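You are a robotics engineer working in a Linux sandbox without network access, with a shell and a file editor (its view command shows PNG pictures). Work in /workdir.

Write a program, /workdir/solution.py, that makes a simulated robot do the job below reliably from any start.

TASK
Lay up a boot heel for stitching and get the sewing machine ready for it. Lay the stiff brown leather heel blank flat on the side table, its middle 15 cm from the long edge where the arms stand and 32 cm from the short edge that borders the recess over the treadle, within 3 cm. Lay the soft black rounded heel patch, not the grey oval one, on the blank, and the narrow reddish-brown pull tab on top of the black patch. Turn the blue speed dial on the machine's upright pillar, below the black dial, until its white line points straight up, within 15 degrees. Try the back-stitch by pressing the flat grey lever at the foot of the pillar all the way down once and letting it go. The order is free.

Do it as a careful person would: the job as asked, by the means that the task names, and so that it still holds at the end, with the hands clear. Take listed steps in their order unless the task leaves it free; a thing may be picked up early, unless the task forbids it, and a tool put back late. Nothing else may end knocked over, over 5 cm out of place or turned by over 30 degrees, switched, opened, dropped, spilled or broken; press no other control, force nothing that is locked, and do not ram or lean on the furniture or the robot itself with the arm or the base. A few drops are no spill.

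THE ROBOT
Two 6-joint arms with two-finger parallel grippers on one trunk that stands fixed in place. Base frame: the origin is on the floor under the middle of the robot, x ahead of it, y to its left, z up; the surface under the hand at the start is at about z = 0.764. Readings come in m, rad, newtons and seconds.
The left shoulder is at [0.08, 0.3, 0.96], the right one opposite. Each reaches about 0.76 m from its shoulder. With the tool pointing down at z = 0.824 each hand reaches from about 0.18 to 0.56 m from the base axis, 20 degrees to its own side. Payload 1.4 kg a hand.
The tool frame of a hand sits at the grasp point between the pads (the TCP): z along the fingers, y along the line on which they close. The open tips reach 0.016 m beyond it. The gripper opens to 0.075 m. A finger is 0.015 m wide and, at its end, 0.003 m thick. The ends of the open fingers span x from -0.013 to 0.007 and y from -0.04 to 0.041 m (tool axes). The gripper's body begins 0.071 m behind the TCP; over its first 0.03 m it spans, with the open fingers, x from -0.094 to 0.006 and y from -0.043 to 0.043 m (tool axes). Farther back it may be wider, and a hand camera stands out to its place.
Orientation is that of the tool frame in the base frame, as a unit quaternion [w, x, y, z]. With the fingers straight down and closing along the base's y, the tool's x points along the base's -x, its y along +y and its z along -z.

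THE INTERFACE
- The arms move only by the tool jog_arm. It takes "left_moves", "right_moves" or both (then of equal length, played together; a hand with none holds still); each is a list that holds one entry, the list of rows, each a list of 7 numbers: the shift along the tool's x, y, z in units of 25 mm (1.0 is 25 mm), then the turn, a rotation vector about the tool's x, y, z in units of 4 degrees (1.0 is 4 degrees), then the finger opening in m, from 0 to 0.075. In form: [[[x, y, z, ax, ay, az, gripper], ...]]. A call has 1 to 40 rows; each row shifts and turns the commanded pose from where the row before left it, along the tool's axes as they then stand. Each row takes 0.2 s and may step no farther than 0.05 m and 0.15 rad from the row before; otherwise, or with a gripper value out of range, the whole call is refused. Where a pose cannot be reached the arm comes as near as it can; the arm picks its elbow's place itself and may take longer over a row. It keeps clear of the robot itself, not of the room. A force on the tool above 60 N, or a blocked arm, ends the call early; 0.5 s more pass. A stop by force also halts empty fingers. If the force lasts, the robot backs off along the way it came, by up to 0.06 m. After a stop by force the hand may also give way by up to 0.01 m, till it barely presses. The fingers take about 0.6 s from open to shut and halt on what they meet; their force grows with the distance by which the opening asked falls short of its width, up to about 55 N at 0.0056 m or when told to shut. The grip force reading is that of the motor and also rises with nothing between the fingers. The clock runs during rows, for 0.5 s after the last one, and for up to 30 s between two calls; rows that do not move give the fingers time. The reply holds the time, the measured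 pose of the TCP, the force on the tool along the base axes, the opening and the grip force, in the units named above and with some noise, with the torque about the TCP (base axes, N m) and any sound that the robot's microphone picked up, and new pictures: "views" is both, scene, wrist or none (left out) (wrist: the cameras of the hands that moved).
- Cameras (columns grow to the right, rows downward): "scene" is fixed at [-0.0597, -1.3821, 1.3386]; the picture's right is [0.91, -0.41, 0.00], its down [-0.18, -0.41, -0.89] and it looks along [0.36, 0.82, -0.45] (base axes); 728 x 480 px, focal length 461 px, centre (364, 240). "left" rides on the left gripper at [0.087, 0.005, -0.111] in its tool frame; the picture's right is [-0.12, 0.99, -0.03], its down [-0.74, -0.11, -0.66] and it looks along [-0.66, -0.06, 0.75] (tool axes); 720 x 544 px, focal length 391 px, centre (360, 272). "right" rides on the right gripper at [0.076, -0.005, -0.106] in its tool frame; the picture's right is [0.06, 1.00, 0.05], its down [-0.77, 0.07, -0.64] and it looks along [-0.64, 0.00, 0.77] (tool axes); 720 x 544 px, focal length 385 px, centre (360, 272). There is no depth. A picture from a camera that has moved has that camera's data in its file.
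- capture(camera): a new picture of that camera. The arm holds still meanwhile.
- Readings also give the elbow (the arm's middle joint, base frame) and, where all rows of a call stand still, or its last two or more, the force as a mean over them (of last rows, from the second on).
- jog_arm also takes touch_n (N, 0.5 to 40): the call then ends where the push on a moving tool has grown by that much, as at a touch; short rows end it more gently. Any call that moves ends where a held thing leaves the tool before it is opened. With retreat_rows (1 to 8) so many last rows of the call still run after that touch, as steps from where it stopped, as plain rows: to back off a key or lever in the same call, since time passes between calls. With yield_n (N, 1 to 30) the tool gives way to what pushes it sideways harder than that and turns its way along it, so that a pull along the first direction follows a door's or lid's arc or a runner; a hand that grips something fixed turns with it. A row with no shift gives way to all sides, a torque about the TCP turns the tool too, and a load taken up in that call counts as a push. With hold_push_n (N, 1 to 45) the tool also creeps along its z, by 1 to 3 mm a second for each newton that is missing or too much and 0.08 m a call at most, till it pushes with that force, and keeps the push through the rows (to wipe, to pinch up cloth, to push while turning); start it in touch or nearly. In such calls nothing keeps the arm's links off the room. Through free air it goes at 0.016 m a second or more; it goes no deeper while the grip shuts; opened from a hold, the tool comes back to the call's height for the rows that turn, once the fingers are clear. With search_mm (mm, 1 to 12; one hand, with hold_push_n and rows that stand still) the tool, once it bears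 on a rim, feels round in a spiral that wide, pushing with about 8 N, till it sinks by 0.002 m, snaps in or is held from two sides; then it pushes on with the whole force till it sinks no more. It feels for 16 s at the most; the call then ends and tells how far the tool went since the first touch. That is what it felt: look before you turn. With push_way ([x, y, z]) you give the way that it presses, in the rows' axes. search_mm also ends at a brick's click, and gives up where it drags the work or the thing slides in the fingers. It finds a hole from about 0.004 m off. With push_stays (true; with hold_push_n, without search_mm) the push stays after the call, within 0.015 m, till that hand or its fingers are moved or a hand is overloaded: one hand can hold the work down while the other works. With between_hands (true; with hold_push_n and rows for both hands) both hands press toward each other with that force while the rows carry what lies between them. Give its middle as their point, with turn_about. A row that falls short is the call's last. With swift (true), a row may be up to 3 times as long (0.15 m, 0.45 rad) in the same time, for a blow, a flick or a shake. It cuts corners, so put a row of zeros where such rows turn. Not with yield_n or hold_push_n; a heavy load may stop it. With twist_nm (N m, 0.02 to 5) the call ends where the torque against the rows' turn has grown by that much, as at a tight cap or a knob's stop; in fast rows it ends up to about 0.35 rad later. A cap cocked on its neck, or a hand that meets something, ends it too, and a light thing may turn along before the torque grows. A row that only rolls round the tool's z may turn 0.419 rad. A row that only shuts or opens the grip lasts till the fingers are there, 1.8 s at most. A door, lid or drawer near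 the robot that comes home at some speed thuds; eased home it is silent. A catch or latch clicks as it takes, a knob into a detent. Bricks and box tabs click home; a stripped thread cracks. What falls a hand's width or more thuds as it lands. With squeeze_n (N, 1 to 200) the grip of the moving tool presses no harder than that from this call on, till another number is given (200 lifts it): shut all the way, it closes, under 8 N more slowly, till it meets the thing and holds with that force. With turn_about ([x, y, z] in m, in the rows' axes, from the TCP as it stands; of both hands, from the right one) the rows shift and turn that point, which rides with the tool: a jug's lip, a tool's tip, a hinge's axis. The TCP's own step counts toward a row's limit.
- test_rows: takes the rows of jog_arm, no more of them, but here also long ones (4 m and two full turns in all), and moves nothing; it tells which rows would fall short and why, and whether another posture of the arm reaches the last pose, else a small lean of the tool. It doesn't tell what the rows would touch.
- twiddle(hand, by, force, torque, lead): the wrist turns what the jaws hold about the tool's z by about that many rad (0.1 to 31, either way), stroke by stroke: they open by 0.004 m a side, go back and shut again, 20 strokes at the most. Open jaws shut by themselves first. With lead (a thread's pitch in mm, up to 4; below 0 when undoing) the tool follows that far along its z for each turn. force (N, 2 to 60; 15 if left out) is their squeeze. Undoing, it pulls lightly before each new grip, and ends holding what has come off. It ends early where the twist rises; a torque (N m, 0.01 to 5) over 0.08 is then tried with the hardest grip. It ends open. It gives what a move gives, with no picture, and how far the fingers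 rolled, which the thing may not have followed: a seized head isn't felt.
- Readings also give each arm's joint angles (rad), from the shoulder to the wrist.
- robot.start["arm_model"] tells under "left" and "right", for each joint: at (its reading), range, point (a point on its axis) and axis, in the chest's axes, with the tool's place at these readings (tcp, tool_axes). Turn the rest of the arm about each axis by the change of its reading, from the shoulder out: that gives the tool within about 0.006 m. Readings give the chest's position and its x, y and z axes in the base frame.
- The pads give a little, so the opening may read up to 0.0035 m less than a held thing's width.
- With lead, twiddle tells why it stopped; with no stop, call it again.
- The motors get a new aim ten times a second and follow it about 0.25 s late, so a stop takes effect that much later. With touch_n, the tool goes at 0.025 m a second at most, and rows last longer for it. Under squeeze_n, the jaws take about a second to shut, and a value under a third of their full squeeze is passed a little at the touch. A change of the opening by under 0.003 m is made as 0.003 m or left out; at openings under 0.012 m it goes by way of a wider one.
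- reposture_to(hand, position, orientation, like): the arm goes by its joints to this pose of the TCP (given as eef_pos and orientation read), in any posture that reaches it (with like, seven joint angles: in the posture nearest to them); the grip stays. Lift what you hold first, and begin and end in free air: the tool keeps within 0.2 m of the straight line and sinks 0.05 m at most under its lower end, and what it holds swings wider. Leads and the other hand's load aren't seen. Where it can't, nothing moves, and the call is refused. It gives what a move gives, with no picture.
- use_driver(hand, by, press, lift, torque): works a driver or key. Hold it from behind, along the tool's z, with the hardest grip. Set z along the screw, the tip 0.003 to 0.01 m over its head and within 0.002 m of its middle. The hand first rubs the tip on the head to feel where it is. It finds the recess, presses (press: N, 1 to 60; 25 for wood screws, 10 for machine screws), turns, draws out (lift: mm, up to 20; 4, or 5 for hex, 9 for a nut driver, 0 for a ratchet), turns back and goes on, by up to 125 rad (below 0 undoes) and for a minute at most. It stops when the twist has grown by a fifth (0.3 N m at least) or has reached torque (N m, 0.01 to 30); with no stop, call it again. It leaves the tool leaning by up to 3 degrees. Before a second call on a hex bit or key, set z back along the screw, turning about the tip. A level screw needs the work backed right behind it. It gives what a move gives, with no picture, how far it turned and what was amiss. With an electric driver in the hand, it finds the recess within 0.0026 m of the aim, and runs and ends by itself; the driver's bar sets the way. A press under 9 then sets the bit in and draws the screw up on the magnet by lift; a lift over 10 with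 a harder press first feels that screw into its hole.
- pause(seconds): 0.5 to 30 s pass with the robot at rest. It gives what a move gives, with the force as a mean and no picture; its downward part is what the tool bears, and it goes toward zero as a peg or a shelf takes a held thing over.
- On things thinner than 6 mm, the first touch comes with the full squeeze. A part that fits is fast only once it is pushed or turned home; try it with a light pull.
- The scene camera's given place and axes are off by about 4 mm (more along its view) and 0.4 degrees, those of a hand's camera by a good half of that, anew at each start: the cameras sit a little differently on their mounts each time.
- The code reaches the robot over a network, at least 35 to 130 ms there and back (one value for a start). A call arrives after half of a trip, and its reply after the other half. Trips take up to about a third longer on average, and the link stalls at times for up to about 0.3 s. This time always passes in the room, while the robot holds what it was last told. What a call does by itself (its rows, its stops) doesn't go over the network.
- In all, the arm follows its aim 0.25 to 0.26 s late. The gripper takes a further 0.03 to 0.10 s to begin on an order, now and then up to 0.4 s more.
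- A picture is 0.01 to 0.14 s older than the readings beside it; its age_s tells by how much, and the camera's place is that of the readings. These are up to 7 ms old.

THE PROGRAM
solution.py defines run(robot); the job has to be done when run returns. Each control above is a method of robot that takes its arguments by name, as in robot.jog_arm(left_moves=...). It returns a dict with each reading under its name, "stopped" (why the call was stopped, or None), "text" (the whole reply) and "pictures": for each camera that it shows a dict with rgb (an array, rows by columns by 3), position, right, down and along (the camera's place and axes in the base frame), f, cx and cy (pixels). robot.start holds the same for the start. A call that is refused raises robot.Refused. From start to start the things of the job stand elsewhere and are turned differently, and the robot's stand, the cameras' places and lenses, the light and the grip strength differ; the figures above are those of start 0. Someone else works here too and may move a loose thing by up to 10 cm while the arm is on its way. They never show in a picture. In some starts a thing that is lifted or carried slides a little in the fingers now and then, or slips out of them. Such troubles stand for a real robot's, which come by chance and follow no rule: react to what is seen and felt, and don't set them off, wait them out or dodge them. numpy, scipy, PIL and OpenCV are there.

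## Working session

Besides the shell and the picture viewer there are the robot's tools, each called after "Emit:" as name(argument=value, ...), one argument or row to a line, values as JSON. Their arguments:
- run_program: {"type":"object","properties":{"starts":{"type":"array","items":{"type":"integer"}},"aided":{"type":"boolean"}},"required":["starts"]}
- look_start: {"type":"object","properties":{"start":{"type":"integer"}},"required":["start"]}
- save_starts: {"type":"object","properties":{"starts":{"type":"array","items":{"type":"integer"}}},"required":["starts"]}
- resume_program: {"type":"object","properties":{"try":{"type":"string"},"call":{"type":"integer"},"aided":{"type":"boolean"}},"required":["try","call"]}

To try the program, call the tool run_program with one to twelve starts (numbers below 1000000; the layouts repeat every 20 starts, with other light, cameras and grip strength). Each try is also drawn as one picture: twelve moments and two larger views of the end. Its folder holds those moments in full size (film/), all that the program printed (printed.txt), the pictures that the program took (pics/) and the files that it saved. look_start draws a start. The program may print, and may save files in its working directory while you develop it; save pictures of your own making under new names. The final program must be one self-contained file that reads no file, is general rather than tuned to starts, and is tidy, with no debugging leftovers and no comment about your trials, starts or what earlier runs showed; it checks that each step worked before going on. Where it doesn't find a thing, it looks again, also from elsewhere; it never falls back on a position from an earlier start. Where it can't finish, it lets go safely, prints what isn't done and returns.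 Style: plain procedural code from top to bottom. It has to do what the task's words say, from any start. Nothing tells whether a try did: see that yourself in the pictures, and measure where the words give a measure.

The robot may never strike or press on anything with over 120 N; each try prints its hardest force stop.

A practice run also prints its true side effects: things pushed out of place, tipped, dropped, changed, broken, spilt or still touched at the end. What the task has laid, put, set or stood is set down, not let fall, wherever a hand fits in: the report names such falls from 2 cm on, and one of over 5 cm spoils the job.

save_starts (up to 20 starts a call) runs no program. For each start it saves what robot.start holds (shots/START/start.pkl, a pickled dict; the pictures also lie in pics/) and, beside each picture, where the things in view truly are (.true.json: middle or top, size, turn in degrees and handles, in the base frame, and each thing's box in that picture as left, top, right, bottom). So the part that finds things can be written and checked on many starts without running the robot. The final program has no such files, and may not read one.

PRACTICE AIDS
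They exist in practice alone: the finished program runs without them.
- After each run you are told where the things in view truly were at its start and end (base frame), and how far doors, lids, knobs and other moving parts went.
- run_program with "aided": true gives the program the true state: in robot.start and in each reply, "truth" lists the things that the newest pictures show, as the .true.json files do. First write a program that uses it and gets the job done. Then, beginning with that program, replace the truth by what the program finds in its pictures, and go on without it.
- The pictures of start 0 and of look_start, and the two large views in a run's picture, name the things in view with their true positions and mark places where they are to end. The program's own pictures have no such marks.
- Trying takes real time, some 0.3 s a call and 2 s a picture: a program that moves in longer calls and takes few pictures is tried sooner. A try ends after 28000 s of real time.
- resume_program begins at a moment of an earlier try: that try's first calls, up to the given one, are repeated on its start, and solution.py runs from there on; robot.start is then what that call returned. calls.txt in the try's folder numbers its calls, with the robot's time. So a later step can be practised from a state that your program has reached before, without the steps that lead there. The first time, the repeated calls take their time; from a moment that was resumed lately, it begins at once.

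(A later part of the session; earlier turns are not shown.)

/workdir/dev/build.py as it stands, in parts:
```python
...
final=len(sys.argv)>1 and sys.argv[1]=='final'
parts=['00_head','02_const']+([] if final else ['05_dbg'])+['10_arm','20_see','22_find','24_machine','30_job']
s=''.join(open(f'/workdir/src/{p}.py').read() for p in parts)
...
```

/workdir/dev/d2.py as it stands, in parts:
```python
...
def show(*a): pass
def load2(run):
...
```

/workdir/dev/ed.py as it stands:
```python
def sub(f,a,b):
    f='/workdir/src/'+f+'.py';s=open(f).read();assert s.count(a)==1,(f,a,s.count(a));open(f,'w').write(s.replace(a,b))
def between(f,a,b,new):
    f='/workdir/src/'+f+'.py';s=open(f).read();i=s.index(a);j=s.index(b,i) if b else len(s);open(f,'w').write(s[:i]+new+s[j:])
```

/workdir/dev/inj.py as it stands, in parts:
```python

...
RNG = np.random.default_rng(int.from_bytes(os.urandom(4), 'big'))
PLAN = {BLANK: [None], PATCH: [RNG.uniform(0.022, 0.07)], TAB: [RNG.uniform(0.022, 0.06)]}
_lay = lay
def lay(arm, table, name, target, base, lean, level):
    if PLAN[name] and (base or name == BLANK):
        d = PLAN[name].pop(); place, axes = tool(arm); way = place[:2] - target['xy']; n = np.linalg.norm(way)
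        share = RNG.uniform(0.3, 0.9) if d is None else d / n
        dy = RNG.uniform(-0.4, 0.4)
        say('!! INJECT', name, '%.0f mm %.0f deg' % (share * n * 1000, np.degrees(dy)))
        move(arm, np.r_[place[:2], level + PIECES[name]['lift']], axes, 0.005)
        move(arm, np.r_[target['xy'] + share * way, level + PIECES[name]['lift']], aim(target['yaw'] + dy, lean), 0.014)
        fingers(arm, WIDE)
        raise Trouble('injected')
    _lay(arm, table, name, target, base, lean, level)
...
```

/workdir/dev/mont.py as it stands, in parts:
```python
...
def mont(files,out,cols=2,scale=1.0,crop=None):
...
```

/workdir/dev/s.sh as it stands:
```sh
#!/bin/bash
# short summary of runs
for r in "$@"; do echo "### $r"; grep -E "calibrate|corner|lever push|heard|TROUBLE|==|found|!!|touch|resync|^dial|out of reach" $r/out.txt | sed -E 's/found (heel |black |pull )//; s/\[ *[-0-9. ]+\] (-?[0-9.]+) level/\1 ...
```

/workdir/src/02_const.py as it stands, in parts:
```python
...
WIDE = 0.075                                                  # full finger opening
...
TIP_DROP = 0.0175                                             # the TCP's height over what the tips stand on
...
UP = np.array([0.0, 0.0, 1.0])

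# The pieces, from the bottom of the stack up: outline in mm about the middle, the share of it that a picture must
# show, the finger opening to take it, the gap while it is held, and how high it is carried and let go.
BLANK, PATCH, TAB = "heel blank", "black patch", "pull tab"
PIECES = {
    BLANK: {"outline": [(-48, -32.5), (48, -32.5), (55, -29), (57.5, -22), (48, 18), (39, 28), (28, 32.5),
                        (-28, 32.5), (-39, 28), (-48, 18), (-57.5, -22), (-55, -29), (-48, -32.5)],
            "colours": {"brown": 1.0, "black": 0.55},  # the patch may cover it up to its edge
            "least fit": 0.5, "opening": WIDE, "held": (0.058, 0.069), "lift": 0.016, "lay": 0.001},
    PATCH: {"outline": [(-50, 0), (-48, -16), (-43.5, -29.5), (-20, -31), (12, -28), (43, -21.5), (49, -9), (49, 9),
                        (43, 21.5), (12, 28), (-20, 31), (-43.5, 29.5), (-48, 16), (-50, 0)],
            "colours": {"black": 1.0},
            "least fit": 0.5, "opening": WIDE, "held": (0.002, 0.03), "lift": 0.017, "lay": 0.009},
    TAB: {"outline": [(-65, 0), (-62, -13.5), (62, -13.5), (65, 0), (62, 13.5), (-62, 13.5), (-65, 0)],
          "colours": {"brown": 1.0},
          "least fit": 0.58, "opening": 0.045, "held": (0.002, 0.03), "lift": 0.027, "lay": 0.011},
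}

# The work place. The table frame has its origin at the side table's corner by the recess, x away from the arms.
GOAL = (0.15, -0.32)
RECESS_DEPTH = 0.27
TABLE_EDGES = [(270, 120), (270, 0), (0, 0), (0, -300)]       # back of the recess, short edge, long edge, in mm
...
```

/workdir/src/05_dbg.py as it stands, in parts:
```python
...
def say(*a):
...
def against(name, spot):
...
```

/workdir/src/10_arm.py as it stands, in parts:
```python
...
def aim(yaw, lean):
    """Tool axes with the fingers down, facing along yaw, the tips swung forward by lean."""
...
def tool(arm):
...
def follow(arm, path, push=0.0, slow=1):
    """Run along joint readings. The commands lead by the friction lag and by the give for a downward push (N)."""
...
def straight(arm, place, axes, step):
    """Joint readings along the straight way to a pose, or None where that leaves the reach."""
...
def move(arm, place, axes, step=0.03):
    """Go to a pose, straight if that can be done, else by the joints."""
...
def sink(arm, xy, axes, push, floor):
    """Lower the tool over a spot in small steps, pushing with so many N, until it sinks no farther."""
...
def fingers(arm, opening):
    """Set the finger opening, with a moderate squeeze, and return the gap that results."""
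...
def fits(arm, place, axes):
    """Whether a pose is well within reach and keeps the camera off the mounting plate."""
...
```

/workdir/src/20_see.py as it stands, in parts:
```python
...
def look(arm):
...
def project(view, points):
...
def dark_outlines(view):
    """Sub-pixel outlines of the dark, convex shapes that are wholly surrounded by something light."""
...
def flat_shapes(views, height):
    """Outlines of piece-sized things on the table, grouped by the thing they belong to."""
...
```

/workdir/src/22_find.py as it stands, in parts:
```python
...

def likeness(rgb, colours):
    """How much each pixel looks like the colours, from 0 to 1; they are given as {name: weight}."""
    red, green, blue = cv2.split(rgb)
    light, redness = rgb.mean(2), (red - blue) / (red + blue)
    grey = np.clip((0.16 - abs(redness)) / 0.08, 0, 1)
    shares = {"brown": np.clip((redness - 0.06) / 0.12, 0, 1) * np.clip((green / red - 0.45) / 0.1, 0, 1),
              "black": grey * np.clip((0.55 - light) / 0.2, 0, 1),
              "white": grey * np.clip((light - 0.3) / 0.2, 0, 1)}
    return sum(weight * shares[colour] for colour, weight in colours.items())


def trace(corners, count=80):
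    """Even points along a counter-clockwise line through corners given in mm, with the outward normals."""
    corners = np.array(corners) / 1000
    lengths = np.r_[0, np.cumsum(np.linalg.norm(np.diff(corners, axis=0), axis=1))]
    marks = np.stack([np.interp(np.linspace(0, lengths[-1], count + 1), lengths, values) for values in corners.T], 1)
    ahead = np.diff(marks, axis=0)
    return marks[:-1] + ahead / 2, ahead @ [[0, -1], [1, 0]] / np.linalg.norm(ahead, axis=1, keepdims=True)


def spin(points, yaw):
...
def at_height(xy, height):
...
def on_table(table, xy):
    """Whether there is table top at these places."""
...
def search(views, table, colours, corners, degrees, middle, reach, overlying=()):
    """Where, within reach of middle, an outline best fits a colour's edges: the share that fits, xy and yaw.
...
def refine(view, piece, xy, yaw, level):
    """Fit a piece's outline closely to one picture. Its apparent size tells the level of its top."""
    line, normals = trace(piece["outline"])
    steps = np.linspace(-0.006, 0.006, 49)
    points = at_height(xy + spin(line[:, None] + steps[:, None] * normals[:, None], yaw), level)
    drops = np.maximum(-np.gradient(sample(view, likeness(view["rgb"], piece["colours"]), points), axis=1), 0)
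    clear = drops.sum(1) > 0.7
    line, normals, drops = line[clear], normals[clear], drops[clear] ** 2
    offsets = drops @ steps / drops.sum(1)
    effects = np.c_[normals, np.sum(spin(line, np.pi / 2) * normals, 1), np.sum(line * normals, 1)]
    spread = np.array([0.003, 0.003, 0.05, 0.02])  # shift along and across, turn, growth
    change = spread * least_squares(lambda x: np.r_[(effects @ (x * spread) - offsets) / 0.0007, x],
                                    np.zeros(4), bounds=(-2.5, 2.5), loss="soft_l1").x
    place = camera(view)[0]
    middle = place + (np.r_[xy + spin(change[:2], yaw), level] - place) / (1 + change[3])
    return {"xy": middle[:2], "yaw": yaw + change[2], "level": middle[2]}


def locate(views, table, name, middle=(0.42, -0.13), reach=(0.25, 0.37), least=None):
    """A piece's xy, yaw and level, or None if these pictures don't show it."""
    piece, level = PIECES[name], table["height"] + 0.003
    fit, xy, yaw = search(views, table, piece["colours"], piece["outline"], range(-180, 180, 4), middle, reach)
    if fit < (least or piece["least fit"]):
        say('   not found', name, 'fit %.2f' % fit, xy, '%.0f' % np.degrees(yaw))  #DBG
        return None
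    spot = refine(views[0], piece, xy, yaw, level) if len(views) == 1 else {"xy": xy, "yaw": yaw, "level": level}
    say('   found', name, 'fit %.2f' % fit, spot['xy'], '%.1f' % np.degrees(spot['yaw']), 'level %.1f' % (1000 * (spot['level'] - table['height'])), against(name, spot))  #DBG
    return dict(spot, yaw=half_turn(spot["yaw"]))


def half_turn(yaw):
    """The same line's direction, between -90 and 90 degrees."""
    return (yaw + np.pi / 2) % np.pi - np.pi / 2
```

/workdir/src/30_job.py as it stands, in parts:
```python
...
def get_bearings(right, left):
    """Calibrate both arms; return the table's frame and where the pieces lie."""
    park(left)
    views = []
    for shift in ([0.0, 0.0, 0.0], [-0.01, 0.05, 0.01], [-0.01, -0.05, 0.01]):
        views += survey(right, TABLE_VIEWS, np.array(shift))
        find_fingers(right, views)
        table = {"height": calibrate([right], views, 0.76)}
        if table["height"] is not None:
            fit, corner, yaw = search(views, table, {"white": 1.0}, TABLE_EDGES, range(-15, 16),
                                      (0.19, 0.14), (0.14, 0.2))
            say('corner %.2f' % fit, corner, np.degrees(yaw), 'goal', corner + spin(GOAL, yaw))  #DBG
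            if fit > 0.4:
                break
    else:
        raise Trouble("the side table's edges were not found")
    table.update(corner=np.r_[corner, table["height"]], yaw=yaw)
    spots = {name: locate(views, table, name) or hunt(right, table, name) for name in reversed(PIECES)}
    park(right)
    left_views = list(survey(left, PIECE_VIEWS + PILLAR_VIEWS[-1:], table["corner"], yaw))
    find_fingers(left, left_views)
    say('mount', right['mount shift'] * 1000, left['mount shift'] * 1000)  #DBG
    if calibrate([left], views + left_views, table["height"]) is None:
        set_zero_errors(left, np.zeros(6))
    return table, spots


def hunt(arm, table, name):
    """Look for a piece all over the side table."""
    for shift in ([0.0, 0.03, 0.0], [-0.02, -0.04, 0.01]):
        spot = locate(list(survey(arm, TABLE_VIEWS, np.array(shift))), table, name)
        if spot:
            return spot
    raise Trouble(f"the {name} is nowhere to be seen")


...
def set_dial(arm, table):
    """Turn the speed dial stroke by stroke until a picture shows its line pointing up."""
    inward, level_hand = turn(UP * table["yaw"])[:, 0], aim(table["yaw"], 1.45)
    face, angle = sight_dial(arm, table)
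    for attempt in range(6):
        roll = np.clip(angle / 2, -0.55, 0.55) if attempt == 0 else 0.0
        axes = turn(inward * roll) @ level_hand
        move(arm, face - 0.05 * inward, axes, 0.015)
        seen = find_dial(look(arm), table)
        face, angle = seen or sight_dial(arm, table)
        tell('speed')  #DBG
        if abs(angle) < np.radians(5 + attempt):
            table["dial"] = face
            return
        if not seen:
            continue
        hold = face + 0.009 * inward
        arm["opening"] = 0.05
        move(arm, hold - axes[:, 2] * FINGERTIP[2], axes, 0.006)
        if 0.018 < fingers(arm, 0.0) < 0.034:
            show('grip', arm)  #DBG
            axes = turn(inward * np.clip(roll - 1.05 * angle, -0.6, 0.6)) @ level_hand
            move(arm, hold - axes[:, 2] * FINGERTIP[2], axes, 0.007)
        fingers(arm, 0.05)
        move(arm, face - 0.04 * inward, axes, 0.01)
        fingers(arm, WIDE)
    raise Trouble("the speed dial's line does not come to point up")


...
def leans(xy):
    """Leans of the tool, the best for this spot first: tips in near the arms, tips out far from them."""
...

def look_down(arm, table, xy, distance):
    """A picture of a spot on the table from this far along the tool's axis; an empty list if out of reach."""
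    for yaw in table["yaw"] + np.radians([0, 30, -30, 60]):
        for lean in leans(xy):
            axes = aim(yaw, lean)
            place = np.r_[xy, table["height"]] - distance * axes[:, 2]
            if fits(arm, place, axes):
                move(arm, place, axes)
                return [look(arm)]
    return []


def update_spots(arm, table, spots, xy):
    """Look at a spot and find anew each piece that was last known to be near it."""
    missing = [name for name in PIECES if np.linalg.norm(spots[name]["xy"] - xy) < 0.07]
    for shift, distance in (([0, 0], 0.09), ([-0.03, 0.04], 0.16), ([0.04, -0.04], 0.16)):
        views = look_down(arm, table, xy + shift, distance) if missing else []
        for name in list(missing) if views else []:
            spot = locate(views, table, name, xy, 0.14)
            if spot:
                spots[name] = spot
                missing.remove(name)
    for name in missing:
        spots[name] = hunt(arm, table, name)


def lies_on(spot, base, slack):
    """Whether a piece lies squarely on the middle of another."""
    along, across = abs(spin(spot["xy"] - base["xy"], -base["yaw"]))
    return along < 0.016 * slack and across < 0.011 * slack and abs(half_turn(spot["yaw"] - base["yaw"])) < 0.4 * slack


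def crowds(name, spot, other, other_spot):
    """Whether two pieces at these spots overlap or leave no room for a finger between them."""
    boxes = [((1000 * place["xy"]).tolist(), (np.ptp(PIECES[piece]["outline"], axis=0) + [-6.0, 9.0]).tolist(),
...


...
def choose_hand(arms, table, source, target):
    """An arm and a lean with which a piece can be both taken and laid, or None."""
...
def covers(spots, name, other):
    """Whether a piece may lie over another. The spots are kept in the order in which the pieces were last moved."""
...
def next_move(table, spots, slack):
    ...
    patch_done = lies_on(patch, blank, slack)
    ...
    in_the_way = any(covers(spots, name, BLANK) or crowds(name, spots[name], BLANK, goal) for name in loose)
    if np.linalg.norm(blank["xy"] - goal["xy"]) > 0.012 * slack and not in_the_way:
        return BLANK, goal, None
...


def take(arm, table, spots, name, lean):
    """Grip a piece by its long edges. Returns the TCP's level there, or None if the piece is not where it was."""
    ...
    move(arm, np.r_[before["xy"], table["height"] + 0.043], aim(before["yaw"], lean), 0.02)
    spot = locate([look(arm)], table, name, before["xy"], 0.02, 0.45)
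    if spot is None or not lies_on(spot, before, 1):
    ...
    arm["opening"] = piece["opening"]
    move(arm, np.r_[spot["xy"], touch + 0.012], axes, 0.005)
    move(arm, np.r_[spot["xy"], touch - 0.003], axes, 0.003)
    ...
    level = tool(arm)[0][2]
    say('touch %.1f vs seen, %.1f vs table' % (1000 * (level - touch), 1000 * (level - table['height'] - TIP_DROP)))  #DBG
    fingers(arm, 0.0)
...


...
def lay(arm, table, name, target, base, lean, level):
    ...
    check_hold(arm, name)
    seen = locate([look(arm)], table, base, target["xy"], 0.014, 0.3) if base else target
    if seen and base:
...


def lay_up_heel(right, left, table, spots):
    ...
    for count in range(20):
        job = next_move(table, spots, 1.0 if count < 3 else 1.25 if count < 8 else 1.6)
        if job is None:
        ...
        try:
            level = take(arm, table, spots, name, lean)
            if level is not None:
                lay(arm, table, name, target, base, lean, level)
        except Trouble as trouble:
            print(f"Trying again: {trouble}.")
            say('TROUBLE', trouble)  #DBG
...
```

```bash
cd /workdir && python3 - <<'E'
exec(open('/workdir/dev/ed.py').read())
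between('02_const','# The pieces','# The work place','''# The pieces, from the bottom of the stack up: outline in mm about the middle, the share of it that a picture must
# show, the finger openings around it and to grip it, the gap while it is held, and how high it is carried and let go.
# The soft pieces are pinched up by their edges; the fingers stay a little apart so as not to crease them.
BLANK, PATCH, TAB = "heel blank", "black patch", "pull tab"
PIECES = {
    BLANK: {"outline": [(-48, -32.5), (48, -32.5), (55, -29), (57.5, -22), (48, 18), (39, 28), (28, 32.5),
                        (-28, 32.5), (-39, 28), (-48, 18), (-57.5, -22), (-55, -29), (-48, -32.5)],
            "colour": "brown", "least fit": 0.45,
            "opening": WIDE, "grip": 0.0, "held": (0.058, 0.069), "lift": 0.016, "lay": 0.001},
    PATCH: {"outline": [(-50, 0), (-48, -16), (-43.5, -29.5), (-20, -31), (12, -28), (43, -21.5), (49, -9), (49, 9),
                        (43, 21.5), (12, 28), (-20, 31), (-43.5, 29.5), (-48, 16), (-50, 0)],
            "colour": "black", "least fit": 0.47,
            "opening": WIDE, "grip": 0.0065, "held": (0.007, 0.025), "lift": 0.017, "lay": 0.009},
    TAB: {"outline": [(-65, 0), (-62, -13.5), (62, -13.5), (65, 0), (62, 13.5), (-62, 13.5), (-65, 0)],
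          "colour": "brown", "least fit": 0.58,
          "opening": 0.045, "grip": 0.0065, "held": (0.007, 0.025), "lift": 0.027, "lay": 0.011},
}

''')
between('22_find','def likeness','def trace','''def likeness(rgb, colour):
    """How much each pixel looks like a colour, from 0 to 1."""
    red, green, blue = cv2.split(rgb)
    light, redness = rgb.mean(2), (red - blue) / (red + blue)
    if colour == "brown":
        return np.clip((redness - 0.06) / 0.12, 0, 1) * np.clip((green / red - 0.45) / 0.1, 0, 1)
    grey = np.clip((0.16 - abs(redness)) / 0.08, 0, 1)
    return grey * np.clip((0.55 - light if colour == "black" else light - 0.3) / 0.2, 0, 1)


''')
between('22_find','def locate','def half_turn','''def locate(views, table, spots, name, middle=(0.42, -0.13), reach=(0.25, 0.37), least=None):
    """A piece's xy, yaw, level and outline, or None if these pictures don't show it."""
    piece, level = PIECES[name], table["height"] + 0.003
    overlying = [spot["outline"] for other, spot in spots.items()
                 if other != name and not spot["stale"] and not (name in spots and covers(spots, name, other))]
    fit, xy, yaw = search(views, table, piece["colour"], piece["outline"], range(0, 360, 4), middle, reach, overlying)
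    if fit < (least or piece["least fit"]):
        say('   not found', name, 'fit %.2f' % fit, xy, '%.0f' % np.degrees(yaw))  #DBG
        return None
    if len(views) == 1:
        xy, yaw, level = refine(views[0], piece, xy, yaw, level)
    say('   found', name, 'fit %.2f' % fit, xy, '%.0f' % np.degrees(half_turn(yaw)), 'level %.1f' % (1000 * (level - table['height'])), against(name, {'xy': xy}))  #DBG
    outline = xy + spin(piece["outline"], yaw) / 1000
    return {"xy": xy, "yaw": half_turn(yaw), "level": level, "outline": outline, "stale": False}


''')
sub('22_find','''    return {"xy": middle[:2], "yaw": yaw + change[2], "level": middle[2]}''','''    return middle[:2], yaw + change[2], middle[2]''')
f='/workdir/src/22_find.py';s=open(f).read().replace('colours','colour');open(f,'w').write(s)
sub('30_job','''search(views, table, {"white": 1.0}, TABLE_EDGES, range(-15, 16),
                                      (0.19, 0.14), (0.14, 0.2))''','''search(views, table, "white", TABLE_EDGES, range(-15, 16), (0.19, 0.14), (0.14, 0.2))''')
sub('30_job','''    spots = {name: locate(views, table, name) or hunt(right, table, name) for name in reversed(PIECES)}
''','''    spots = {}
    for name in reversed(PIECES):
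        spots[name] = locate(views, table, spots, name) or hunt(right, table, spots, name)
''')
sub('30_job','def hunt(arm, table, name):','def hunt(arm, table, spots, name):')
sub('30_job','np.array(shift))), table, name)','np.array(shift))), table, spots, name)')
between('30_job','def look_down','def crowds','''def look_down(arm, table, xy, distance):
    """A picture of a spot on the table from about this far; an empty list if that is out of reach."""
    for behind in (0.035, 0.015, -0.01):  # the camera looks back between the fingers
        for yaw in table["yaw"] + np.radians([0, 30, -30, 60, 90]):
            for lean in leans(xy):
                axes = aim(yaw, lean)
                place = np.r_[xy, table["height"]] + axes @ [behind, 0, -distance]
                if fits(arm, place, axes):
                    move(arm, place, axes)
                    return [look(arm)]
    return []


def update_spots(arm, table, spots, xy):
    """Look at a spot and find anew, from the top down, each piece that was last known to be near it."""
    for spot in spots.values():
        spot["stale"] = np.linalg.norm(spot["xy"] - xy) < 0.07
    for shift, distance in (([0, 0], 0.09), ([-0.03, 0.04], 0.16), ([0.04, -0.04], 0.16), (None, None)):
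        missing = [name for name in reversed(spots) if spots[name]["stale"]]
        views = look_down(arm, table, xy + shift, distance) if missing and distance else []
        for name in missing:
            if views:
                spots[name] = locate(views, table, spots, name, xy, 0.14) or spots[name]
            elif not distance:
                spots[name] = hunt(arm, table, spots, name)


def lies_on(spot, base, slack):
    """Whether a piece lies squarely on the middle of another."""
    along, across = abs(spin(spot["xy"] - base["xy"], -base["yaw"]))
    return along < 0.018 * slack and across < 0.013 * slack and abs(half_turn(spot["yaw"] - base["yaw"])) < 0.6 * slack


''')
sub('30_job','''> 0.012 * slack and not in_the_way''','''> (0.02 if patch_done else 0.012 * slack) and not in_the_way''')
sub('30_job','''def take(arm''','''def clearance(spots, name, points):
    """How far the nearest of these points is from the other pieces; below 0 over one of them."""
    return min(-cv2.pointPolygonTest(np.float32(spots[other]["outline"]), point.tolist(), True)
               for other in spots if other != name for point in np.atleast_2d(points))


def slide_off(arm, table, spots, name):
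    """If pinching a soft piece would catch another one, draw it clear by a fingertip. Returns whether it did so."""
    piece, spot = PIECES[name], spots[name]
    pinch = spot["xy"] + spin(np.linspace([0, -0.5], [0, 0.5], 7) * piece["opening"], spot["yaw"])
    if name == BLANK or clearance(spots, name, pinch) > 0.003:
        return False
    ways = np.array([spin([1.0, 0.0], angle) for angle in np.radians(range(0, 360, 15))])
    rim = spin(ways * (np.ptp(piece["outline"], axis=0) / 2000 - 0.013), spot["yaw"])
    press = max(spot["xy"] + rim, key=lambda point: clearance(spots, name, point))
    ways = ways[ways @ (press - spot["xy"]) > 0.3 * np.linalg.norm(press - spot["xy"])]
    for shift in np.vstack([ways * length for length in np.arange(0.03, 0.13, 0.01)]):
        if clearance(spots, name, pinch + shift) > 0.025 and on_table(table, spot["outline"] + shift).all():
            hand = choose_hand([arm], table, *({"xy": xy, "yaw": table["yaw"]} for xy in (press, press + shift)))
            if hand:
                break
    else:
        return False
    say('!! SLIDE', name, 'clear %.0f' % (1000 * clearance(spots, name, press)), (press - spot['xy']) * 1000 // 1, shift * 1000 // 1)  #DBG
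    axes, touch = aim(table["yaw"], hand[1]), table["height"] + TIP_DROP + 0.002
    move(arm, np.r_[press, touch + 0.03], axes, 0.02)
    fingers(arm, 0.0)
    level = touch_down(arm, press, axes, touch)
    follow(arm, straight(arm, np.r_[press + shift, level - 0.002], axes, 0.005) or [arm["joints"]], push=2)
    show('!! slid', arm, np.r_[press + shift, level])  #DBG
    move(arm, tool(arm)[0] + 0.03 * UP, axes, 0.005)
    fingers(arm, WIDE)
    return True


def touch_down(arm, xy, axes, touch):
    """Set the fingertips down on what is expected at the TCP level `touch`; returns the level that they find."""
    move(arm, np.r_[xy, touch + 0.012], axes, 0.005)
    move(arm, np.r_[xy, touch - 0.003], axes, 0.003)
    sink(arm, xy, axes, 4, touch - 0.015)
    return tool(arm)[0][2]


def take(arm''')
between('30_job','''    move(arm, np.r_[spot["xy"], touch + 0.012]''','''    say('touch''','''    level = touch_down(arm, spot["xy"], axes, touch)
''')
sub('30_job','''    fingers(arm, 0.0)
    show('grip', arm, np''','''    fingers(arm, piece["grip"])
    show('grip', arm, np''')
sub('30_job','''locate([look(arm)], table, name, before["xy"], 0.02, 0.45)''','''locate([look(arm)], table, spots, name, before["xy"], 0.02, 0.43)''')
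sub('30_job','''def lay(arm, table, name, target''','''def lay(arm, table, spots, name, target''')
sub('30_job','''locate([look(arm)], table, base, target''','''locate([look(arm)], table, {}, base, target''')
sub('30_job','''def lay(arm, table, spots, name, target''','''def lay(arm, table, name, target''')
sub('30_job','1.0 if count < 3 else 1.25 if count < 8 else 1.6','1.0 if count < 10 else 1.4')
between('30_job','''            level = take(''','''        except Trouble as trouble:
            print(f"Trying''','''            if not slide_off(arm, table, spots, name):
                level = take(arm, table, spots, name, lean)
                if level is not None:
                    lay(arm, table, name, target, base, lean, level)
''')
E
sed -i '/^_next = /,$d' dev/inj.py; cat >> dev/inj.py <<'E'
PLAN[BLANK] = []
PLAN[PATCH] = [RNG.uniform(0.026, 0.05)]
def set_dial(*a): pass
def try_lever(*a): pass
E
python3 dev/build.py dev/inj.py; sed -i 's/| tr .\\n. .;. |/| sed -E "s\/ lv [-0-9.]+\/\/; s\/^#[0-9]+ resync.*\/resync\/; s\/; the commanded.*\/\/; s\/.*view out of reach.*\/vor\/; s\/^lever push ([0-9.]+) travel ([-0-9.]+).*\/L\\1:\\2\/" &/' dev/s.sh; dev/s.sh runs/014_start305 | head -3
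```

```text
1043 lines
### runs/014_start305
cal 6, 5, 2 w1.8;corner .71 .206 .164 4.0 goal .378 -.1448; blank .90 4.0 err 1. 2. 3.0; patch .91 4.0 err . -1. ; tab .86 -176.0 err 2. . ;cal 9, 9, 4 w2.4;D55.5;D54.0;D-2.8; !! 52 heard: thud;L5:39.7(9.0N);L10:40.7(15.3N)
== 0 heel blank -> .378 -.1448 None right lean 9; blank .91 3.5 err -.5 2.9 3.0;touch -1.7; blank .99 3.7 err 1.4 -.7 4.0
```

Emit:
run_program(
  starts=[315,301],
  aided=true,
)

```text
start 315: the program ran to its end; ended at 350 s after 167 calls; force stops 0; side effects: reverse lever was not taken as far as it goes; picture: runs/016_start315/film.png
truly, at the start (base frame, m): speed dial middle [0.587, 0.142, 0.938], turned to 55.0 degrees (shut -60.0, open 60.0); reverse lever middle [0.558, 0.201, 0.84], turned to -0.0 degrees (shut 0.0, open 14.0); flat heel counter blank middle [0.262, 0.038, 0.765], turned -5.0 degrees; front of the side table top [0.218, -0.543, 0.763], turned -95.0 degrees; black heel patch middle [0.47, -0.023, 0.764], its own corners [[0.429, 0.01, 0.764], [0.424, -0.049, 0.764], [0.511, -0.049, 0.764], [0.515, -0.005, 0.764]], 100% lying open; brown pull tab middle [0.461, -0.233, 0.764], its own corners [[0.4, -0.214, 0.764], [0.398, -0.241, 0.764], [0.522, -0.252, 0.764], [0.524, -0.225, 0.764]], 100% lying open; boot buckle middle [0.583, -0.426, 0.825], turned -59.0 degrees; grey toe patch middle [0.203, -0.421, 0.764], its own corners [[0.161, -0.388, 0.764], [0.161, -0.454, 0.764], [0.246, -0.444, 0.764], [0.246, -0.399, 0.764]], 100% lying open; stitch length dial middle [0.589, 0.172, 1.023], turned to 0.0 degrees (shut -60.0, open 60.0); boot buckle middle [0.667, -0.384, 0.829], turned -75.0 degrees; spare boot upper middle [0.643, -0.467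, 0.791], its own corners [[0.394, -0.397, 0.768], [0.381, -0.645, 0.764], [0.891, -0.546, 0.764], [0.783, -0.332, 0.764]], 93% lying open; red bobbin middle [0.594, -0.059, 0.772], turned -100.0 degrees; white bobbin middle [0.635, -0.066, 0.772], turned -100.0 degrees; knee lifter middle [0.547, 0.264, 0.563], turned to -0.0 degrees (shut 0.0, open 14.0); grey bobbin middle [0.6, -0.021, 0.772], turned -100.0 degrees; black bobbin middle [0.607, 0.016, 0.772], turned -100.0 degrees
truly, at the end (base frame, m): speed dial middle [0.587, 0.142, 0.938], turned to 55.0 degrees (shut -60.0, open 60.0); reverse lever middle [0.558, 0.201, 0.84], turned to -0.0 degrees (shut 0.0, open 14.0); flat heel counter blank middle [0.267, -0.151, 0.765], turned -9.0 degrees; front of the side table top [0.218, -0.543, 0.763], turned -95.0 degrees; black heel patch middle [0.266, -0.149, 0.768], its own corners [[0.228, -0.113, 0.768], [0.219, -0.172, 0.768], [0.306, -0.177, 0.768], [0.312, -0.134, 0.768]], 100% lying open; brown pull tab middle [0.266, -0.151, 0.771], its own corners [[0.207, -0.128, 0.77], [0.203, -0.155, 0.77], [0.326, -0.174, 0.771], [0.33, -0.147, 0.771]], 100% lying open; grey toe patch middle [0.203, -0.421, 0.764], its own corners [[0.161, -0.388, 0.764], [0.161, -0.454, 0.764], [0.246, -0.444, 0.764], [0.246, -0.399, 0.764]], 100% lying open; boot buckle middle [0.583, -0.426, 0.825], turned -59.0 degrees; spare boot upper middle [0.643, -0.467, 0.791], its own corners [[0.394, -0.397, 0.768], [0.381, -0.645, 0.764], [0.891, -0.546, 0.764], [0.783, -0.332, 0.764]], 93% lying open; boot buckle middle [0.667, -0.384, 0.829], turned -75.0 degrees; stitch length dial middle [0.589, 0.172, 1.023], turned to 0.0 degrees (shut -60.0, open 60.0); black buckle strap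 middle [0.448, -0.714, 0.764], its own corners [[0.369, -0.693, 0.764], [0.367, -0.721, 0.764], [0.527, -0.734, 0.764], [0.53, -0.708, 0.764]], 100% lying open; winder spindle middle [0.606, -0.181, 0.824], turned to 0.0 degrees (shut 0.0, open 360.0); boot upper at the machine middle [0.64, 0.636, 0.781], its own corners [[0.415, 0.71, 0.709], [0.389, 0.46, 0.722], [0.886, 0.552, 0.768], [0.781, 0.768, 0.764]], 93% lying open; green winder key middle [0.6, -0.12, 0.822], slid to -0.0 (shut 0.0, open 0.002); tan test scrap middle [0.41, -0.801, 0.764], its own corners [[0.372, -0.756, 0.764], [0.358, -0.828, 0.764], [0.45, -0.841, 0.764], [0.462, -0.779, 0.764]], 100% lying open
truly, parts that move: speed dial turns from -60 (shut) to 60 (open) degrees: 55 at the start, 55 to 55 on the way, 55 at the end; reverse lever turns from 0 (shut) to 14 (open) degrees: -0 at the start, -0 to -0 on the way, -0 at the end; stitch length dial turns from -60 (shut) to 60 (open) degrees: 0 at the start, 0 to 0 on the way, 0 at the end; knee lifter turns from 0 (shut) to 14 (open) degrees: -0 at the start, -0 to -0 on the way, -0 at the end; winder spindle turns from 0 (shut) to 360 (open) degrees: 0 at the start, 0 to 0 on the way, 0 at the end; green winder key slides from 0 (shut) to 2 (open) mm: -0 at the start, -0 to -0 on the way, -0 at the end; handwheel turns from 0 (shut) to 360 (open) degrees: 0 at the start, 0 to 0 on the way, 0 at the end
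Trying again: the right arm stopped: stopped in row 11 (right hand): the held thing left the tool; the commanded pose is now the measured one.
Trying again: injected.
Trying again: injected.
All done.

start 301: the program ran to its end; ended at 285 s after 132 calls; force stops 0; side effects: reverse lever was not taken as far as it goes; picture: runs/016_start301/film.png
truly, at the start (base frame, m): speed dial middle [0.624, 0.196, 0.942], turned to 55.0 degrees (shut -60.0, open 60.0); reverse lever middle [0.584, 0.248, 0.844], turned to -0.0 degrees (shut 0.0, open 14.0); flat heel counter blank middle [0.418, -0.077, 0.769], turned 6.0 degrees; front of the side table top [0.392, -0.547, 0.767], turned -84.0 degrees; black heel patch middle [0.541, 0.011, 0.768], its own corners [[0.494, 0.036, 0.768], [0.501, -0.023, 0.768], [0.586, -0.006, 0.768], [0.581, 0.037, 0.768]], 100% lying open; brown pull tab middle [0.572, -0.197, 0.768], its own corners [[0.508, -0.19, 0.768], [0.511, -0.217, 0.768], [0.635, -0.204, 0.768], [0.633, -0.177, 0.768]], 100% lying open; grey toe patch middle [0.355, -0.43, 0.768], its own corners [[0.306, -0.405, 0.768], [0.319, -0.471, 0.768], [0.401, -0.444, 0.768], [0.392, -0.4, 0.768]], 100% lying open; stitch length dial middle [0.62, 0.225, 1.027], turned to 0.0 degrees (shut -60.0, open 60.0); power switch middle [0.609, 0.181, 1.13], turned to 12.0 degrees (shut -12.0, open 12.0); boot buckle middle [0.729, -0.363, 0.829], turned -48.0 degrees; knee lifter middle [0.562, 0.307, 0.567], turned to -0.0 degrees (shut 0.0, open 14.0); winder spindle middle [0.705, -0.118, 0.829], turned to 0.0 degrees (shut 0.0, open 360.0); black bobbin middle [0.682, 0.085, 0.776], turned -85.0 degrees; green winder key middle [0.687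, -0.059, 0.826], slid to -0.0 (shut 0.0, open 0.002); grey bobbin middle [0.686, 0.048, 0.776], turned -85.0 degrees; spare boot upper middle [0.795, -0.392, 0.795], its own corners [[0.537, -0.37, 0.772], [0.572, -0.616, 0.768], [1.053, -0.422, 0.768], [0.907, -0.233, 0.768]], 93% lying open
truly, at the end (base frame, m): speed dial middle [0.624, 0.196, 0.942], turned to 55.0 degrees (shut -60.0, open 60.0); reverse lever middle [0.584, 0.248, 0.844], turned to -0.0 degrees (shut 0.0, open 14.0); flat heel counter blank middle [0.375, -0.144, 0.769], turned 7.0 degrees; front of the side table top [0.392, -0.547, 0.767], turned -84.0 degrees; black heel patch middle [0.371, -0.143, 0.772], its own corners [[0.325, -0.118, 0.772], [0.332, -0.177, 0.772], [0.417, -0.159, 0.772], [0.412, -0.116, 0.772]], 100% lying open; brown pull tab middle [0.372, -0.142, 0.775], its own corners [[0.308, -0.137, 0.774], [0.312, -0.164, 0.774], [0.436, -0.148, 0.774], [0.432, -0.121, 0.773]], 100% lying open; grey toe patch middle [0.355, -0.43, 0.768], its own corners [[0.306, -0.405, 0.768], [0.319, -0.471, 0.768], [0.401, -0.444, 0.768], [0.392, -0.4, 0.768]], 100% lying open; stitch length dial middle [0.62, 0.225, 1.027], turned to 0.0 degrees (shut -60.0, open 60.0); boot upper at the machine middle [0.583, 0.69, 0.785], its own corners [[0.347, 0.72, 0.713], [0.369, 0.47, 0.726], [0.84, 0.654, 0.772], [0.696, 0.847, 0.768]], 93% lying open; power switch middle [0.609, 0.181, 1.13], turned to 12.0 degrees (shut -12.0, open 12.0); boot buckle middle [0.729, -0.363, 0.829], turned -48.0 degrees; black buckle strap middle [0.651, -0.671, 0.768], its own corners [[0.569, -0.665, 0.768], [0.572, -0.694, 0.768], [0.732, -0.676, 0.768], [0.729, -0.65, 0.768]], 100% lying open
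truly, parts that move: speed dial turns from -60 (shut) to 60 (open) degrees: 55 at the start, 55 to 55 on the way, 55 at the end; reverse lever turns from 0 (shut) to 14 (open) degrees: -0 at the start, -0 to -0 on the way, -0 at the end; stitch length dial turns from -60 (shut) to 60 (open) degrees: 0 at the start, 0 to 0 on the way, 0 at the end; power switch turns from -12 (shut) to 12 (open) degrees: 12 at the start, 12 to 12 on the way, 12 at the end; knee lifter turns from 0 (shut) to 14 (open) degrees: -0 at the start, -0 to -0 on the way, -0 at the end; winder spindle turns from 0 (shut) to 360 (open) degrees: 0 at the start, 0 to 0 on the way, 0 at the end; green winder key slides from 0 (shut) to 2 (open) mm: -0 at the start, -0 to -0 on the way, -0 at the end; handwheel turns from 0 (shut) to 360 (open) degrees: 0 at the start, 0 to 0 on the way, 0 at the end
Trying again: injected.
Trying again: injected.
All done.
```

```bash
cd /workdir; cp -r src /workdir/dev/src_016; dev/s.sh runs/016* | cut -c1-420; grep -h "grip p" runs/016*/out.txt | sed 's/.*gap=//' | tr '\n' ';'
```

```text
### runs/016_start301
cal 6, 6, 3 w.9;corner .71 .188 .156 7.0 goal .3759 -.1433; tab .83 8 err . 3. ; patch .87 8 err -3. 1. ; blank .88 4 err -2. 1. 6.0;cal 10, 10, 6, 2 w3.9
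== 0 heel blank -> .3759 -.1433 None right lean 9; blank .97 6 err -2. 2.1 6.0;touch -1.0; blank 1.00 7 err -2.1 2.2 7.0
== 1 black patch -> .3729 -.1418 heel blank right lean 30; patch .75 6 err -4.4 .4 ;touch -.2;!! INJECT black patch 39 mm -16 deg;TROUBLE injected; patch .99 -9 err -.1 -.3 ; blank .70 7 err -1.3 .7 7.0
== 2 black patch -> .3737 -.1433 heel blank right lean 6;!! SLIDE black patch clear 19 35. -2. 57. 15.;#64 !! slid p= .487 -.1032 .7854 dp=-9.4 -1.4 -.5 F=-5.9 -2.8 3.1 gap=.0 gf=40.6; patch .91 -8 err -.3 2.4 ; blank .92 7 err -1.1 .6 7.0
== 3 black patch -> .3739 -.1434 heel blank right lean 15; patch .98 -7 err -1. 2.1 ;touch -.1; blank .87 7 err -.9 .2 7.0; patch .92 7 err -3.2 1.8 ; blank .66 7 err -1.3 1.8 7.0
== 4 pull tab -> .3688 -.1422 black patch right lean 24; tab .90 6 err .3 .3 ;touch .2;!! INJECT pull tab 28 mm -6 deg;TROUBLE injected; tab .86 1 err .5 1.2 ; patch .86 7 err -1.9 .4 ; blank .69 7 err .1 .3 7.0
== 5 pull tab -> .3701 -.1436 black patch right lean 6;!! SLIDE pull tab clear 15 51. . 70. .;#108 !! slid p= .5089 -.1473 .7861 dp=-8.6 1.1 .6 F=-5.9 -2.1 4.3 gap=.0 gf=41.4; tab .77 -1 err 5.8 3.1 ; patch .88 7 err -3.4 1.9 ; blank .66 7 err -1.4 1.8 7.0
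== 6 pull tab -> .3686 -.1421 black patch right lean 18; tab .77 0 err -3.6 -.4 ;touch -1.6; patch .71 7 err -3. 1.8 ; tab .87 7 err -2.6 -.5 ; patch .83 7 err -1.8 .4 ; blank .69 7 err -.3 -. 7.0;
### runs/016_start315
cal 3, 4, 2 w2.7;corner .58 .16 .19 -8.0 goal .264 -.1478; tab .87 -8 err -1. -3. ; patch .78 -4 err . -5. ; blank .65 -12 err 2. 2. -5.0;cal 4, 8, 2, 2 w2.8
== 0 heel blank -> .264 -.1478 None right lean -18; blank .93 -6 err -.9 . -5.0;touch .3; !! 40 stopped in row 11 (right hand): the held thing left the tool;TROUBLE the right arm stopped: stopped in row 11 (right hand): the held thing left the tool;resync;resync; blank .86 -6 err -1.9 -.8 -6.0
== 1 heel blank -> .264 -.1478 None right lean -18; blank .97 -6 err -1.5 -.3 -6.0;touch .3; blank 1.00 -8 err -2.8 -.8 -8.0
== 2 black patch -> .415 -.0074 None right lean 18; patch .90 -6 err .9 .1 ;touch -.5; patch 1.01 -8 err .6 -.6 
== 3 black patch -> .2652 -.1488 heel blank right lean -3; patch 1.00 -8 err 1.6 -1.8 ;touch -1.3;!! INJECT black patch 27 mm -12 deg;TROUBLE injected; patch .98 -19 err -2.8 -1.1 ; blank .62 -8 err -2.8 -.8 -8.0
== 4 black patch -> .2652 -.1488 heel blank right lean -15;!! SLIDE black patch clear 7 -4. 19. 40. 69.;#98 !! slid p= .3107 -.0458 .7836 dp=-6.3 -4.6 1.3 F=-4.4 -3.7 3.6 gap=.0 gf=.0; patch .83 -20 err -1.6 -1.2 ; blank .99 -10 err -2. -1.6 -9.0
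== 5 black patch -> .265 -.1526 heel blank right lean -9; patch 1.00 -19 err -1.1 -.1 ;touch -.4; blank .70 -10 err -.8 -.7 -9.0; patch .93 -9 err -3.8 -.6 ; blank .71 -9 err -2.7 -.6 -9.0
== 6 pull tab -> .2632 -.1526 black patch right lean -3; tab .84 -6 err -2.1 -2.7 ;touch -.8;!! INJECT pull tab 58 mm 8 deg;TROUBLE injected; tab .96 -1 err -2.5 -1.8 ; patch .54 -10 err -2.5 -1.2 ; blank .47 -9 err -4.9 -1.6 -9.0
== 7 pull tab -> .2645 -.1532 black patch right lean -6;!! SLIDE pull tab clear 54 51. -2. 30. .;#143 !! slid p= .3872 -.1782 .7803 dp=-12.3 -.3 .2 F=-6.1 -.9 4. gap=.0 gf=.0; tab .77 -1 err -3.1 -.6 ; patch .85 -9 err -4. -.5 ; blank .61 -10 err -2.7 -.7 -9.0
== 8 pull tab -> .263 -.1525 black patch right lean -3; tab .87 -1 err -1.4 -1.7 ;touch -.5; patch .61 -9 err -.9 .2 ; tab .83 -10 err -2.6 -2.2 ; patch .81 -9 err -2.4 -2.1 ; blank .66 -10 err -1.7 -1.9 -9.0;
0.0642 gf=15.6;0.0086 gf=29.6;0.0163 gf=6.6;0.0101 gf=24.8;0.0103 gf=25.2;0.0644 gf=16.7;0.0644 gf=16.3;0.0086 gf=17.7;0.0085 gf=15.0;0.0077 gf=29.2;0.0106 gf=19.2;0.0104 gf=17.9;
```

```bash
cd /workdir && cat > dev/sv.py <<'E'
exec(open('/workdir/dev/d2.py').read())
from mont import mont
A,W,k,table=load2(sys.argv[1]);G=flat_shapes(W[:k+5],table['height']);ims=[]
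for w in W[:k+5]:
    im=w['raw'][...,::-1].copy()
    for l in dark_outlines(w): cv2.polylines(im,[np.int32(l)],True,(0,0,255),2)
    for g in G:
        for v,l in g:
            if v is w: cv2.polylines(im,[np.int32(l)],True,(0,255,0),2)
    for p in project(w,at_height(table['corner'][:2]+spin(trace(TABLE_EDGES)[0],table['yaw']),table['height'])):
        if abs(p).max()<2000: cv2.circle(im,tuple(int(x) for x in p),2,(255,0,0),-1)
    ims.append(im)
mont(ims,'/tmp/m.png',4,0.48)
E
python3 dev/sv.py runs/016_start315
```

```text
(no output)
```

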